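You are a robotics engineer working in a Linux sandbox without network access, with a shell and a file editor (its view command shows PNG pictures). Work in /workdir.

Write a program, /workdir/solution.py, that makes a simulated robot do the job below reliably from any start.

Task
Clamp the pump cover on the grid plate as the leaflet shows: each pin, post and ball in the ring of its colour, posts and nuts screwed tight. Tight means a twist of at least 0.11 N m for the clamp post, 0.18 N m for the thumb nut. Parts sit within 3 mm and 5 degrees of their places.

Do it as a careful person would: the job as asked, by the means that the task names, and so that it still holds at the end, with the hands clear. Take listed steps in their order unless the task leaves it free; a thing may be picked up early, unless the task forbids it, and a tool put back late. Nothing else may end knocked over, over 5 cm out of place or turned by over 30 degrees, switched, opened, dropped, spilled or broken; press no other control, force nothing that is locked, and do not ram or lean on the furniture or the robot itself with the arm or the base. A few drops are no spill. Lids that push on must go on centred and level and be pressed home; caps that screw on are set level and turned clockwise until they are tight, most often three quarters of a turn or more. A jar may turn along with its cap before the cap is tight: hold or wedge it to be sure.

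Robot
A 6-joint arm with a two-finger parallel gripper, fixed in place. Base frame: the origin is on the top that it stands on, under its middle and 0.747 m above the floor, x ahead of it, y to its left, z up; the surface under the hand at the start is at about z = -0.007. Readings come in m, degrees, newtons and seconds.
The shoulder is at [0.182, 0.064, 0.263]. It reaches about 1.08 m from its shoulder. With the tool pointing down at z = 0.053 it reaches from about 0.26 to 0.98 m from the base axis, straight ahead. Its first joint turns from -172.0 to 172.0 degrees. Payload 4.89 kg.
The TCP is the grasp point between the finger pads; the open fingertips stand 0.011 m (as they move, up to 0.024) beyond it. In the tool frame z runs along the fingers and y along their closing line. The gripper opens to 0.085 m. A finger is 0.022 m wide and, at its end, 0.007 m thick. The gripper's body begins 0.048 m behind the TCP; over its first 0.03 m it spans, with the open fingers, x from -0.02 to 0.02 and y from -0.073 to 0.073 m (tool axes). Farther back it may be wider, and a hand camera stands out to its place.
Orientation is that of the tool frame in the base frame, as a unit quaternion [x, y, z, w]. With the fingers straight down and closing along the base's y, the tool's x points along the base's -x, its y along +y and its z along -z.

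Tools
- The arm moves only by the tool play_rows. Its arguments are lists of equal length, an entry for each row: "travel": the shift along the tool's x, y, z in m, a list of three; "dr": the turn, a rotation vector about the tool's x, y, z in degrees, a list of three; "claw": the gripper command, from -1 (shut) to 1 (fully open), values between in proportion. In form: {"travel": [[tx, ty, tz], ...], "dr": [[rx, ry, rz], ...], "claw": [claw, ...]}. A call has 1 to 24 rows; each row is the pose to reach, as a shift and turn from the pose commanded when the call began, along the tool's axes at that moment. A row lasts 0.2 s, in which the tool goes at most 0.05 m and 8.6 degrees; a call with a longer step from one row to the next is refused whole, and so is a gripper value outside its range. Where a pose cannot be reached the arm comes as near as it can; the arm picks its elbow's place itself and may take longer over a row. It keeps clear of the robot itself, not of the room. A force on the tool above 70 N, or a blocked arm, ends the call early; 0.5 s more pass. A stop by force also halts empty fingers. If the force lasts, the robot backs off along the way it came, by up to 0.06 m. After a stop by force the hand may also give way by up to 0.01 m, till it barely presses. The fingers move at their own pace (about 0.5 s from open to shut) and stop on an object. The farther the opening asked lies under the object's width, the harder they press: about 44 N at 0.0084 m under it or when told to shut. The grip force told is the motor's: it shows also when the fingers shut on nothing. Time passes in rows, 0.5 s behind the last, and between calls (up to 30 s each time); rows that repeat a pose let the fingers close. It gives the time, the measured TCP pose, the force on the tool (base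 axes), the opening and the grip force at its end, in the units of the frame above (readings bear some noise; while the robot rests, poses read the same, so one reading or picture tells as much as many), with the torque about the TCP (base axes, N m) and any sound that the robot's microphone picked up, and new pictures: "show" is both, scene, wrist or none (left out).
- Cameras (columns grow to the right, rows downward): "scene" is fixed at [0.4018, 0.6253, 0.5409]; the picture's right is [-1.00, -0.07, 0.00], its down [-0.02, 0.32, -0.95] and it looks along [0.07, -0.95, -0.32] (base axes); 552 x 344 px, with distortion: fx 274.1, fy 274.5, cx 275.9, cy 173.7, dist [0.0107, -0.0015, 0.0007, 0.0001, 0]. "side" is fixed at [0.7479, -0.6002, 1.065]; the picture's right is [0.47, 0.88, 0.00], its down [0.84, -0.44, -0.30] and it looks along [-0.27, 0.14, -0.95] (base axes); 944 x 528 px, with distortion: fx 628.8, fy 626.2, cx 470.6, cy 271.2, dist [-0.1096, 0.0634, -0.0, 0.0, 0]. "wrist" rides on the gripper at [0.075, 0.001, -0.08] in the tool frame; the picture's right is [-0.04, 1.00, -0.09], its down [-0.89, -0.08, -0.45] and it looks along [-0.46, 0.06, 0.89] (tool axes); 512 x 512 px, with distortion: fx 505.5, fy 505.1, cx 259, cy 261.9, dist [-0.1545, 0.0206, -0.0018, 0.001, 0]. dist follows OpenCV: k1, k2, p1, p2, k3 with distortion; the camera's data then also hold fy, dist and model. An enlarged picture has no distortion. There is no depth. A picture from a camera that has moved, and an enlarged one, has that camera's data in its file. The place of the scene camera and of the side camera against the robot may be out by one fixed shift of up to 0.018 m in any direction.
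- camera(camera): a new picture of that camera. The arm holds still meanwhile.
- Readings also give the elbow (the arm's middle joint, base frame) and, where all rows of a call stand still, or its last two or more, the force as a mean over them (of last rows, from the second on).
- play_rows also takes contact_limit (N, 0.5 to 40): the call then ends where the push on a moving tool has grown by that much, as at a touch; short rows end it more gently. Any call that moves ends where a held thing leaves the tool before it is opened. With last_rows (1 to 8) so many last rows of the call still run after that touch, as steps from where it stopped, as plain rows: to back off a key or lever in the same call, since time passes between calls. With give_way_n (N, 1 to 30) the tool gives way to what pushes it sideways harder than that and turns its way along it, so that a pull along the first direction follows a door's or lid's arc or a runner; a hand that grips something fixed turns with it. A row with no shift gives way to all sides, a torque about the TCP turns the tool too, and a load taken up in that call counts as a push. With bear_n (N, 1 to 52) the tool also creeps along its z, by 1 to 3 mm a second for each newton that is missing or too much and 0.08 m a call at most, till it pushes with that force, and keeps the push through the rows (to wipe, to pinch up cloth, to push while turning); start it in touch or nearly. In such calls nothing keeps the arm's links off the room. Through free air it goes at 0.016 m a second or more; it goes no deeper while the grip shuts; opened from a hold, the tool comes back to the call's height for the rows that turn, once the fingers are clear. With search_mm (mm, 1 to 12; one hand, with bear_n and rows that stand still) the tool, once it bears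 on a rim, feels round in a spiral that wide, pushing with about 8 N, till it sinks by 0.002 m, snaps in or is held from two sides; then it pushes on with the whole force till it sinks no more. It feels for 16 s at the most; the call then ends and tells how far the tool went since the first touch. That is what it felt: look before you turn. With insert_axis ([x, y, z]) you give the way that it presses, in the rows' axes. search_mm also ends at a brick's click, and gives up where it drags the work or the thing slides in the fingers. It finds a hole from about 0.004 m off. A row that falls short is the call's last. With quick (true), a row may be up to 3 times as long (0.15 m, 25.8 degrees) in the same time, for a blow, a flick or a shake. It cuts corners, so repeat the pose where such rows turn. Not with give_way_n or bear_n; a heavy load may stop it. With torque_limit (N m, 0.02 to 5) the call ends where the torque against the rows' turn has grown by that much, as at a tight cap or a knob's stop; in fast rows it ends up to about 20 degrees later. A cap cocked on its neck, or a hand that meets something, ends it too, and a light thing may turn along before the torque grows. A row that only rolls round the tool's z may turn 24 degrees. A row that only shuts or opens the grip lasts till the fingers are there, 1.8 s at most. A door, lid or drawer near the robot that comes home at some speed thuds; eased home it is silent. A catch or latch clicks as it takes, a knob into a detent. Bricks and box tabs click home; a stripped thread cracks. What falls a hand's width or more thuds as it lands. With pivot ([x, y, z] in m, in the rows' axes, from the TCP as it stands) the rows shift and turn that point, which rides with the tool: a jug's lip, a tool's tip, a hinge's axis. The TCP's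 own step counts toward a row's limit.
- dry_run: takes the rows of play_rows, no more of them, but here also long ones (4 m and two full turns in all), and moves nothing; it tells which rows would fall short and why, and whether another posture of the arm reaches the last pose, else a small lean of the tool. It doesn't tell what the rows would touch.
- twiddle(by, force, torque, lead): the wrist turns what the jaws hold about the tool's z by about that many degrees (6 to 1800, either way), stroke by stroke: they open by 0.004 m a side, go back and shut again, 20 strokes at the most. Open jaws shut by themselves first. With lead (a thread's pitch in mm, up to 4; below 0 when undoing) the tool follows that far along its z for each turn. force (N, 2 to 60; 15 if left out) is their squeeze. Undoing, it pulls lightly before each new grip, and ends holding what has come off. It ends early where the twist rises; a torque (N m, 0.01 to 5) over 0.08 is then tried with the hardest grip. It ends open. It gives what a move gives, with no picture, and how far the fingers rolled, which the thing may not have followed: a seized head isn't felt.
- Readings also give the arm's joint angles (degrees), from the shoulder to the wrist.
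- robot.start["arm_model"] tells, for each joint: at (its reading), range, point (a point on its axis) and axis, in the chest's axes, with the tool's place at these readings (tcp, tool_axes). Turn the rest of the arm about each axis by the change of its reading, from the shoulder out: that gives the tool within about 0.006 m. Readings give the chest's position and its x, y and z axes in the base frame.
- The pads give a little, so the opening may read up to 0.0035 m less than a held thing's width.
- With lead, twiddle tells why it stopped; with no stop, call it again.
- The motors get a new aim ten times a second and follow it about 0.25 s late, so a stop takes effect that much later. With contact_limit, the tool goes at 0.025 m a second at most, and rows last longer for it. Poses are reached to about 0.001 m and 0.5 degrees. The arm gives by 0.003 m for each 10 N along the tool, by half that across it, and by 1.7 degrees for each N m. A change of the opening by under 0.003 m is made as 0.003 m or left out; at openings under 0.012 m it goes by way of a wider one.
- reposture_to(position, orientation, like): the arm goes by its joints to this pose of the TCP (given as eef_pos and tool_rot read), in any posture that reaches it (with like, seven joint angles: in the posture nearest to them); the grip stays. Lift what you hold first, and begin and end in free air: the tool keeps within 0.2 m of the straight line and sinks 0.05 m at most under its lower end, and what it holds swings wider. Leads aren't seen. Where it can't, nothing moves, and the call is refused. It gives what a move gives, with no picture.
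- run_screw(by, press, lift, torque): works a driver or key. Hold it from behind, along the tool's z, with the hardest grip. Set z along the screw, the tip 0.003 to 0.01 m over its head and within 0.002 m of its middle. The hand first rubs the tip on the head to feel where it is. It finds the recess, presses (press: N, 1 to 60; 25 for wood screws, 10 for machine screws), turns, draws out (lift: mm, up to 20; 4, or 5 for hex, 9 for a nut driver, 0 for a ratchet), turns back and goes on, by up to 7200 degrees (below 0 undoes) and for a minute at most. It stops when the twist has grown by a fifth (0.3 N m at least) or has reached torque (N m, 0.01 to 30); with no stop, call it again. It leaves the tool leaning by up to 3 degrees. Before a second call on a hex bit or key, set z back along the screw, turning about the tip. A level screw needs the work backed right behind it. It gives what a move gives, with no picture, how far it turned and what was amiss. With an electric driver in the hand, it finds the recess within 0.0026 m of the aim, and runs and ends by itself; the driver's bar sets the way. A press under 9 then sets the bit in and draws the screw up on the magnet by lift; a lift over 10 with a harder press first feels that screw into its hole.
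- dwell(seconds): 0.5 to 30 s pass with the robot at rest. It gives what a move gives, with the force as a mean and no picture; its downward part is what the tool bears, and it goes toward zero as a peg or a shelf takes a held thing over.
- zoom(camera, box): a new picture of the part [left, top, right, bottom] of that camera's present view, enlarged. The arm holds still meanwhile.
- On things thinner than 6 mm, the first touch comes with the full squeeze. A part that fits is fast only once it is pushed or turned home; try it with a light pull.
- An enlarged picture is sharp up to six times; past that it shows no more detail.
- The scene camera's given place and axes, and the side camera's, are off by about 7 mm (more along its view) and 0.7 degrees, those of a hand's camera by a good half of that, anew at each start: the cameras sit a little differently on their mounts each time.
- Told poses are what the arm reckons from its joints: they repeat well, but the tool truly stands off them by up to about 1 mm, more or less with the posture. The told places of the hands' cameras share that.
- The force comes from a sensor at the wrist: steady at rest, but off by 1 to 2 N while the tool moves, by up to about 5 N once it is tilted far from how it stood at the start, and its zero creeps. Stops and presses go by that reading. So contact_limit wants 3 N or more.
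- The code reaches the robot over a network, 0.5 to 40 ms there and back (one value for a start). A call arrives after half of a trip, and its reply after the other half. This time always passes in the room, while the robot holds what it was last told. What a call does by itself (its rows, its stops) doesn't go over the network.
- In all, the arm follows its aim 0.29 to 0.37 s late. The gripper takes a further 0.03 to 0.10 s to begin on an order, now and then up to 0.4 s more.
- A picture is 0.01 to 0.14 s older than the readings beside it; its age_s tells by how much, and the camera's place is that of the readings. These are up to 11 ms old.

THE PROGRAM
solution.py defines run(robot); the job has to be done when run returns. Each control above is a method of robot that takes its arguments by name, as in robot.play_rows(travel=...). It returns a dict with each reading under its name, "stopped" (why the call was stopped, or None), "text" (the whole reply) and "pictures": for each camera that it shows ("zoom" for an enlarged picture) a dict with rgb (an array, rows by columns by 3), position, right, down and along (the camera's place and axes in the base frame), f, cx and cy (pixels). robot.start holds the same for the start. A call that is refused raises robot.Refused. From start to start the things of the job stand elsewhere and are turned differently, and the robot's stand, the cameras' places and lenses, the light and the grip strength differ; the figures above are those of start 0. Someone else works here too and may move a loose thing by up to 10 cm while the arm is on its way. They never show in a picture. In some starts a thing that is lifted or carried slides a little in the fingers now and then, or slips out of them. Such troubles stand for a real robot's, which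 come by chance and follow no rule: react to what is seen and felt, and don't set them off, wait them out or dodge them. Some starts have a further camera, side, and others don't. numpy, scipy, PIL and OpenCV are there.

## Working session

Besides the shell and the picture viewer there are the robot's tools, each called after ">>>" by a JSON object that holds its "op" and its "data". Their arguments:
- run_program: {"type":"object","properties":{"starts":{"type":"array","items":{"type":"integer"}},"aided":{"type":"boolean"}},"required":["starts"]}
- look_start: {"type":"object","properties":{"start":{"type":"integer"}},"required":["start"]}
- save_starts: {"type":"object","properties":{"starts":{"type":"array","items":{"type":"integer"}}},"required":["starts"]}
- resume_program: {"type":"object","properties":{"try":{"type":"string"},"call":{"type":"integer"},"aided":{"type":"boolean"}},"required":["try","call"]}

Start 0 reads:
time_s: 0.0
eef_pos: [0.419, -0.3972, 0.2447]
tool_rot: [0.0, 1.0, 0.001, 0.0]
ft_force: [0.0, 0.0, 0.0]
ft_torque: [0.0, 0.0, 0.0]
opening: 0.0852
grasp_force: 0.0
joint angles: [-62.4, 10.6, 0.0, 109.1, 119.6, 90.0, -62.3]
elbow: [0.1019, -0.0658, 0.6808]
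chest position: [0.0, -0.0001, 0.2629]
chest axes: [[1.0, 0.0, 0.0], [0.0, 1.0, 0.0], [0.0, 0.0, 1.0]]
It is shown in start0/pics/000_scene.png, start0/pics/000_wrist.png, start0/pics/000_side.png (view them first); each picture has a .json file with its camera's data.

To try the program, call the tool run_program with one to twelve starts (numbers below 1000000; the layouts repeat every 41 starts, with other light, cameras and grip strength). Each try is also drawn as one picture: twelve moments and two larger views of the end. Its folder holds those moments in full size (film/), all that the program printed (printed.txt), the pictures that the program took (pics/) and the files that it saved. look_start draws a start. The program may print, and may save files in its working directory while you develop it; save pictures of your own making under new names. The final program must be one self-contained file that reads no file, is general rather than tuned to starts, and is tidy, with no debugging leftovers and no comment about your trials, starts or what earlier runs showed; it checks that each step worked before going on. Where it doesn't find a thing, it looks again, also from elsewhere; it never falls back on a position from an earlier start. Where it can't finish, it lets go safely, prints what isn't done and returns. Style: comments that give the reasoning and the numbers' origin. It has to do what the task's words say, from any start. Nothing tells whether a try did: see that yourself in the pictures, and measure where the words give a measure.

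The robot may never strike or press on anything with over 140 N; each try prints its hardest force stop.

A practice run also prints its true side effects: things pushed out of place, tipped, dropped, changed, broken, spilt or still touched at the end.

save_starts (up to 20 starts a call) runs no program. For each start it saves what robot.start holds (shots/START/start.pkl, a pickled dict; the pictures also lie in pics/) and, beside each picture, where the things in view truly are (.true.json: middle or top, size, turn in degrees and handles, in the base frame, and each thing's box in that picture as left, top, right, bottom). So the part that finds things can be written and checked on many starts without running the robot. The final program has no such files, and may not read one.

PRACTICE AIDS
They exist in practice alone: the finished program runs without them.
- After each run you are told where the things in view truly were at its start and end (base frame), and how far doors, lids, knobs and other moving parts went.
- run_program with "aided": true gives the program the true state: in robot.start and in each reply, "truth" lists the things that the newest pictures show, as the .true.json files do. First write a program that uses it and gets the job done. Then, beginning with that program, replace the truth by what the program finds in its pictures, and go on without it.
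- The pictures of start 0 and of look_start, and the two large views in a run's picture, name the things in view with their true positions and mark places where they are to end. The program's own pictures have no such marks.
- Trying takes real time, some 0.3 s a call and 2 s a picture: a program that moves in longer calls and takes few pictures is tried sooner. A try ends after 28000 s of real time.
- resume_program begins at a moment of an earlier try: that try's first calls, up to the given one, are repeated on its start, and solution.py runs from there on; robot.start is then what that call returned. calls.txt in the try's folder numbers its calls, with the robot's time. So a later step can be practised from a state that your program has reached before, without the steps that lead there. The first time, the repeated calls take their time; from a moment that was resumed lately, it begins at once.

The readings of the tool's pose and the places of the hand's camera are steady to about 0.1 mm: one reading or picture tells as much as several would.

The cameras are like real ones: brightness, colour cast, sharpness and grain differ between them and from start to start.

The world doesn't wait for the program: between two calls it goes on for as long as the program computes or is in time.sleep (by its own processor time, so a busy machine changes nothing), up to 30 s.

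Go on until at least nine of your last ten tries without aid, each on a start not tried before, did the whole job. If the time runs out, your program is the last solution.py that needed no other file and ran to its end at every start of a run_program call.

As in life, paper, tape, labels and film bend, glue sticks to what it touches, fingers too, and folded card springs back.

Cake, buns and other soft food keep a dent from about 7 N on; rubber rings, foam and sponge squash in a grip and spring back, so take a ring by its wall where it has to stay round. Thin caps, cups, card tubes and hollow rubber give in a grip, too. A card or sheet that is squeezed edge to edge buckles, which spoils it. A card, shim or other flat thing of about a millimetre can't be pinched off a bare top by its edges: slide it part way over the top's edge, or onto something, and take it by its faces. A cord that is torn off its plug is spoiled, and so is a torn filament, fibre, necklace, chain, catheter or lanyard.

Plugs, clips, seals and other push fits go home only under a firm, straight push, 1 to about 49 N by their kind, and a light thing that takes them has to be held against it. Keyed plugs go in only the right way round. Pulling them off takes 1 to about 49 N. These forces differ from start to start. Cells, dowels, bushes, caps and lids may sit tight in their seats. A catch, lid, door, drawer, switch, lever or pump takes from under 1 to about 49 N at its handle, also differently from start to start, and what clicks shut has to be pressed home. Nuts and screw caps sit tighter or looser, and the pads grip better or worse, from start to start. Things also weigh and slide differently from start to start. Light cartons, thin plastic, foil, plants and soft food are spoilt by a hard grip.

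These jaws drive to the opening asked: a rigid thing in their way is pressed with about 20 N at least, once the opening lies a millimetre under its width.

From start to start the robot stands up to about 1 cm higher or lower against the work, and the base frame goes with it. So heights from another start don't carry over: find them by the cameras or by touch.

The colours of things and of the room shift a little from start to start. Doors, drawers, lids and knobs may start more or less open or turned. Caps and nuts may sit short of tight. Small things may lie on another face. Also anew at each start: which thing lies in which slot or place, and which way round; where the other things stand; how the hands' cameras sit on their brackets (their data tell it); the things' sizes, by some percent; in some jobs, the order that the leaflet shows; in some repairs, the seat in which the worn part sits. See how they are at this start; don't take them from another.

```bash
cd /workdir && ls -laR . | head -50 && cat start0/pics/*.json; nproc; python3 -c "import cv2, scipy, numpy; print(cv2.__version__, scipy.__version__, numpy.__version__)"; pip list 2>/dev/null
```

```text
.:
total 16
drwxr-xr-x  4 agent agent 4096 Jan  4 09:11 .
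drwxr-xr-x 22 root  root  4096 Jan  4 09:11 ..
drwxr-xr-x  2 agent agent 4096 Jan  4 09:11 pics
drwxr-xr-x  3 agent agent 4096 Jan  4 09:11 start0

./pics:
total 8
drwxr-xr-x 2 agent agent 4096 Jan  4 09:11 .
drwxr-xr-x 4 agent agent 4096 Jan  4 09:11 ..

./start0:
total 12
drwxr-xr-x 3 agent agent 4096 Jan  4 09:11 .
drwxr-xr-x 4 agent agent 4096 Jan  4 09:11 ..
drwxr-xr-x 2 agent agent 4096 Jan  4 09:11 pics

./start0/pics:
total 1164
drwxr-xr-x 2 agent agent   4096 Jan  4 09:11 .
drwxr-xr-x 3 agent agent   4096 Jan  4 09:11 ..
-rw-r--r-- 1 agent agent    277 Jan  1  1970 000_scene.json
-rw-r--r-- 1 agent agent 271307 Jan  1  1970 000_scene.png
-rw-r--r-- 1 agent agent    270 Jan  1  1970 000_side.json
-rw-r--r-- 1 agent agent 576160 Jan  1  1970 000_side.png
-rw-r--r-- 1 agent agent    277 Jan  1  1970 000_wrist.json
-rw-r--r-- 1 agent agent 316819 Jan  1  1970 000_wrist.png
{"position": [0.4018, 0.6253, 0.5409], "right": [-0.9973, -0.0737, 0.0], "down": [-0.0234, 0.3169, -0.9482], "along": [0.0699, -0.9456, -0.3178], "f": 274.1, "cx": 275.9, "cy": 173.7, "fy": 274.5, "dist": [0.0107, -0.0015, 0.0007, 0.0001, 0], "model": "radial", "age_s": 0.092}{"position": [0.7479, -0.6002, 1.065], "right": [0.4659, 0.8848, 0.0], "down": [0.8435, -0.4442, -0.3021], "along": [-0.2673, 0.1408, -0.9533], "f": 628.8, "cx": 470.6, "cy": 271.2, "fy": 626.2, "dist": [-0.1096, 0.0634, -0.0, 0.0, 0], "model": "radial", "age_s": 0.096}{"position": [0.3433, -0.3954, 0.3255], "right": [0.0428, 0.9949, 0.0907], "down": [0.8898, -0.0792, 0.4495], "along": [0.4544, 0.0614, -0.8886], "f": 505.5, "cx": 259.0, "cy": 261.9, "fy": 505.1, "dist": [-0.1545, 0.0206, -0.0018, 0.001, 0], "model": "radial", "age_s": 0.083}2
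4.12.0 1.16.1 2.3.5
```

View /workdir/start0/pics/000_scene.png

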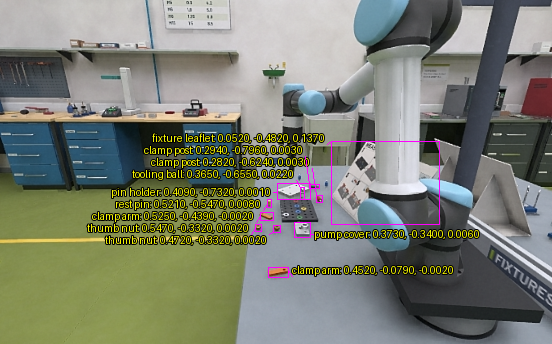

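View /workdir/start0/pics/000_wrist.png

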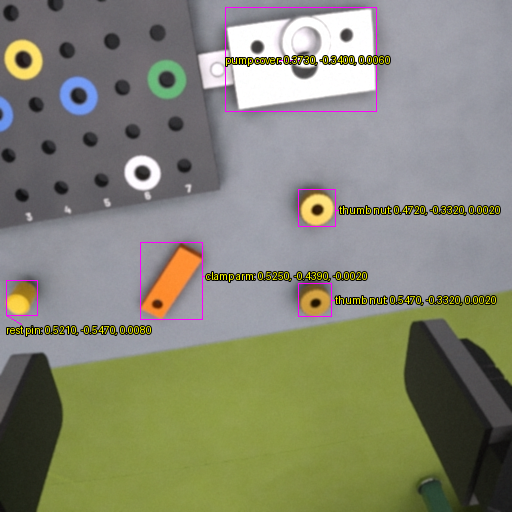

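View /workdir/start0/pics/000_side.png

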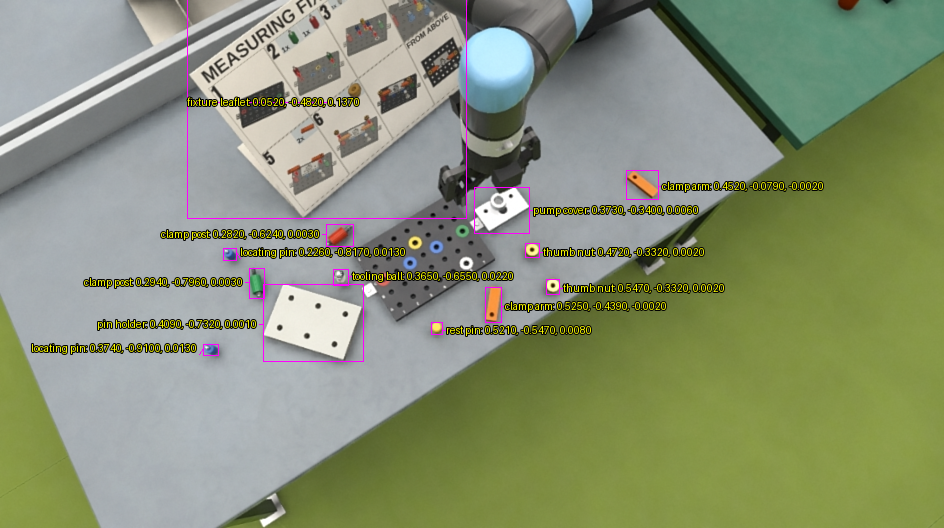

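>>> {"op": "save_starts", "data": {"starts": [0,1,2,3,4,5,6,7,8,9,10,11,12,13,14,15,16,17,18,19]}}

```text
shots/0: start.pkl, pics/000_scene.true.json, pics/000_wrist.true.json, pics/000_side.true.json
shots/1: start.pkl, pics/000_scene.true.json, pics/000_wrist.true.json, pics/000_side.true.json
shots/2: start.pkl, pics/000_scene.true.json, pics/000_wrist.true.json, pics/000_side.true.json
shots/3: start.pkl, pics/000_scene.true.json, pics/000_wrist.true.json, pics/000_side.true.json
shots/4: start.pkl, pics/000_scene.true.json, pics/000_wrist.true.json, pics/000_side.true.json
shots/5: start.pkl, pics/000_scene.true.json, pics/000_wrist.true.json, pics/000_side.true.json
shots/6: start.pkl, pics/000_scene.true.json, pics/000_wrist.true.json, pics/000_side.true.json
shots/7: start.pkl, pics/000_scene.true.json, pics/000_wrist.true.json, pics/000_side.true.json
start 8: the simulator could not run this start; take another
shots/9: start.pkl, pics/000_scene.true.json, pics/000_wrist.true.json, pics/000_side.true.json
shots/10: start.pkl, pics/000_scene.true.json, pics/000_wrist.true.json, pics/000_side.true.json
shots/11: start.pkl, pics/000_scene.true.json, pics/000_wrist.true.json, pics/000_side.true.json
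shots/12: start.pkl, pics/000_scene.true.json, pics/000_wrist.true.json, pics/000_side.true.json
shots/13: start.pkl, pics/000_scene.true.json, pics/000_wrist.true.json, pics/000_side.true.json
shots/14: start.pkl, pics/000_scene.true.json, pics/000_wrist.true.json, pics/000_side.true.json
shots/15: start.pkl, pics/000_scene.true.json, pics/000_wrist.true.json, pics/000_side.true.json
shots/16: start.pkl, pics/000_scene.true.json, pics/000_wrist.true.json, pics/000_side.true.json
shots/17: start.pkl, pics/000_scene.true.json, pics/000_wrist.true.json, pics/000_side.true.json
shots/18: start.pkl, pics/000_scene.true.json, pics/000_wrist.true.json, pics/000_side.true.json
shots/19: start.pkl, pics/000_scene.true.json, pics/000_wrist.true.json, pics/000_side.true.json
```

```bash
cd /workdir && ls shots/0 shots/0/pics && cat shots/0/pics/000_side.true.json; python3 -c "
import pickle
d=pickle.load(open('shots/0/start.pkl','rb'))
for k,v in d.items():
    if k=='pictures':
        for c,p in v.items(): print(c,{a:(b if a!='rgb' else b.shape) for a,b in p.items()})
    else: print(k,repr(v))
"
```

```text
shots/0:
pics
start.pkl

shots/0/pics:
000_scene.json
000_scene.png
000_scene.true.json
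000_side.json
000_side.png
000_side.true.json
000_wrist.json
000_wrist.png
000_wrist.true.json
{"time_s": 0.0, "things": [{"name": "locating pin", "centre": [0.374, -0.91, 0.013], "size": [0.017, 0.017, 0.04], "yaw": -160.0, "tilt": 0, "foot_top_z": [-0.007, 0.033], "box": [203, 344, 218, 355]}, {"name": "locating pin", "centre": [0.226, -0.817, 0.013], "size": [0.017, 0.017, 0.04], "yaw": 81.0, "tilt": 0, "foot_top_z": [-0.007, 0.033], "box": [223, 248, 236, 260]}, {"name": "rest pin", "centre": [0.521, -0.547, 0.008], "size": [0.017, 0.017, 0.031], "yaw": -175.0, "tilt": 0, "foot_top_z": [-0.007, 0.024], "box": [431, 322, 442, 334]}, {"name": "tooling ball", "centre": [0.365, -0.655, 0.022], "size": [0.018, 0.018, 0.058], "yaw": 4.0, "tilt": 0, "foot_top_z": [-0.007, 0.051], "box": [333, 269, 348, 285]}, {"name": "pump cover", "centre": [0.373, -0.34, 0.006], "size": [0.089, 0.051, 0.026], "yaw": -85.0, "tilt": 0, "foot_top_z": [-0.007, 0.019], "box": [474, 187, 529, 233]}, {"name": "clamp arm", "centre": [0.525, -0.439, -0.002], "size": [0.06, 0.019, 0.009], "yaw": 144.0, "tilt": 0, "foot_top_z": [-0.007, 0.002], "box": [485, 287, 501, 322]}, {"name": "clamp arm", "centre": [0.452, -0.079, -0.002], "size": [0.06, 0.019, 0.009], "yaw": 20.0, "tilt": 0, "foot_top_z": [-0.007, 0.002], "box": [626, 170, 658, 199]}, {"name": "clamp post", "centre": [0.282, -0.624, 0.003], "size": [0.02, 0.02, 0.056], "yaw": 103.0, "tilt": 90, "foot_top_z": [-0.007, 0.013], "box": [326, 224, 353, 246]}, {"name": "thumb nut", "centre": [0.547, -0.332, 0.002], "size": [0.024, 0.024, 0.018], "yaw": -32.0, "tilt": 0, "foot_top_z": [-0.007, 0.011], "box": [546, 279, 559, 294]}, {"name": "clamp post", "centre": [0.294, -0.796, 0.003], "size": [0.02, 0.02, 0.056], "yaw": 170.0, "tilt": 90, "foot_top_z":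 [-0.007, 0.013], "box": [249, 268, 264, 298]}, {"name": "thumb nut", "centre": [0.472, -0.332, 0.002], "size": [0.024, 0.024, 0.018], "yaw": -59.0, "tilt": 0, "foot_top_z": [-0.007, 0.011], "box": [525, 243, 539, 257]}, {"name": "fixture leaflet", "centre": [0.052, -0.482, 0.137], "size": [0.455, 0.209, 0.287], "yaw": 106.0, "tilt": 0, "foot_top_z": [-0.007, 0.28], "box": [187, -8, 466, 218]}, {"name": "pin holder", "centre": [0.409, -0.732, 0.001], "size": [0.148, 0.096, 0.017], "yaw": 46.0, "tilt": 0, "foot_top_z": [-0.007, 0.01], "box": [263, 284, 363, 361]}]}stopped None
text 'time_s: 0.0\neef_pos: [0.419, -0.3972, 0.2447]\ntool_rot: [0.0, 1.0, 0.001, 0.0]\nft_force: [0.0, 0.0, 0.0]\nft_torque: [0.0, 0.0, 0.0]\nopening: 0.0852\ngrasp_force: 0.0\njoint angles: [-62.4, 10.6, 0.0, 109.1, 119.6, 90.0, -62.3]\nelbow: [0.1019, -0.0658, 0.6808]\nchest position: [0.0, -0.0001, 0.2629]\nchest axes: [[1.0, 0.0, 0.0], [0.0, 1.0, 0.0], [0.0, 0.0, 1.0]]'
time_s 0.0
eef_pos [0.419, -0.3972, 0.2447]
tool_rot [0.0, 1.0, 0.001, 0.0]
ft_force [0.0, 0.0, 0.0]
ft_torque [0.0, 0.0, 0.0]
opening 0.0852
grasp_force 0.0
joint angles [-62.4, 10.6, 0.0, 109.1, 119.6, 90.0, -62.3]
elbow [0.1019, -0.0658, 0.6808]
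chest position [0.0, -0.0001, 0.2629]
chest axes [[1.0, 0.0, 0.0], [0.0, 1.0, 0.0], [0.0, 0.0, 1.0]]
scene {'position': array([0.4018, 0.6253, 0.5409]), 'right': array([-0.9973, -0.0737,  0.    ]), 'down': array([-0.0234,  0.3169, -0.9482]), 'along': array([ 0.0699, -0.9456, -0.3178]), 'f': 274.1, 'cx': 275.9, 'cy': 173.7, 'fy': 274.5, 'dist': array([ 0.0107, -0.0015,  0.0007,  0.0001,  0.    ]), 'model': 'radial', 'age_s': 0.092, 'rgb': (344, 552, 3)}
wrist {'position': array([ 0.3433, -0.3954,  0.3255]), 'right': array([0.0428, 0.9949, 0.0907]), 'down': array([ 0.8898, -0.0792,  0.4495]), 'along': array([ 0.4544,  0.0614, -0.8886]), 'f': 505.5, 'cx': 259.0, 'cy': 261.9, 'fy': 505.1, 'dist': array([-0.1545,  0.0206, -0.0018,  0.001 ,  0.    ]), 'model': 'radial', 'age_s': 0.083, 'rgb': (512, 512, 3)}
side {'position': array([ 0.7479, -0.6002,  1.065 ]), 'right': array([0.4659, 0.8848, 0.    ]), 'down': array([ 0.8435, -0.4442, -0.3021]), 'along': array([-0.2673,  0.1408, -0.9533]), 'f': 628.8, 'cx': 470.6, 'cy': 271.2, 'fy': 626.2, 'dist': array([-0.1096,  0.0634, -0.    ,  0.    ,  0.    ]), 'model': 'radial', 'age_s': 0.096, 'rgb': (528, 944, 3)}
arm_model {'at': [-62.38, 10.56, 0.0, 109.09, 119.59, 89.98, -62.34], 'range': [[-170.0, 170.0], [-95.0, 112.0], [0.0, 0.0], [2.0, 164.0], [-66.0, 273.0], [-170.0, 170.0], [-175.0, 175.0]], 'point': [[0.06, 0.0, 0.0], [0.1823, 0.064, 0.0], [0.1823, 0.064, 0.0], [0.1023, -0.0658, 0.4178], [0.2603, -0.3676, 0.2239], [0.3728, -0.3087, 0.2239], [0.4191, -0.3972, 0.1238]], 'axis': [[0.0, 0.0, 1.0], [0.886, 0.4636, 0.0], [0.0, 0.0, 0.0], [0.886, 0.4636, 0.0], [-0.886, -0.4636, 0.0], [-0.4636, 0.886, 0.0011], [-0.0002, 0.0011, -1.0]], 'slides': [False, False, False, False, False, False, False], 'tcp': [0.4191, -0.3971, -0.0183], 'tool_axes':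 [[-1.0, 0.0007, 0.0002], [0.0007, 1.0, 0.0011], [-0.0002, 0.0011, -1.0]]}
```

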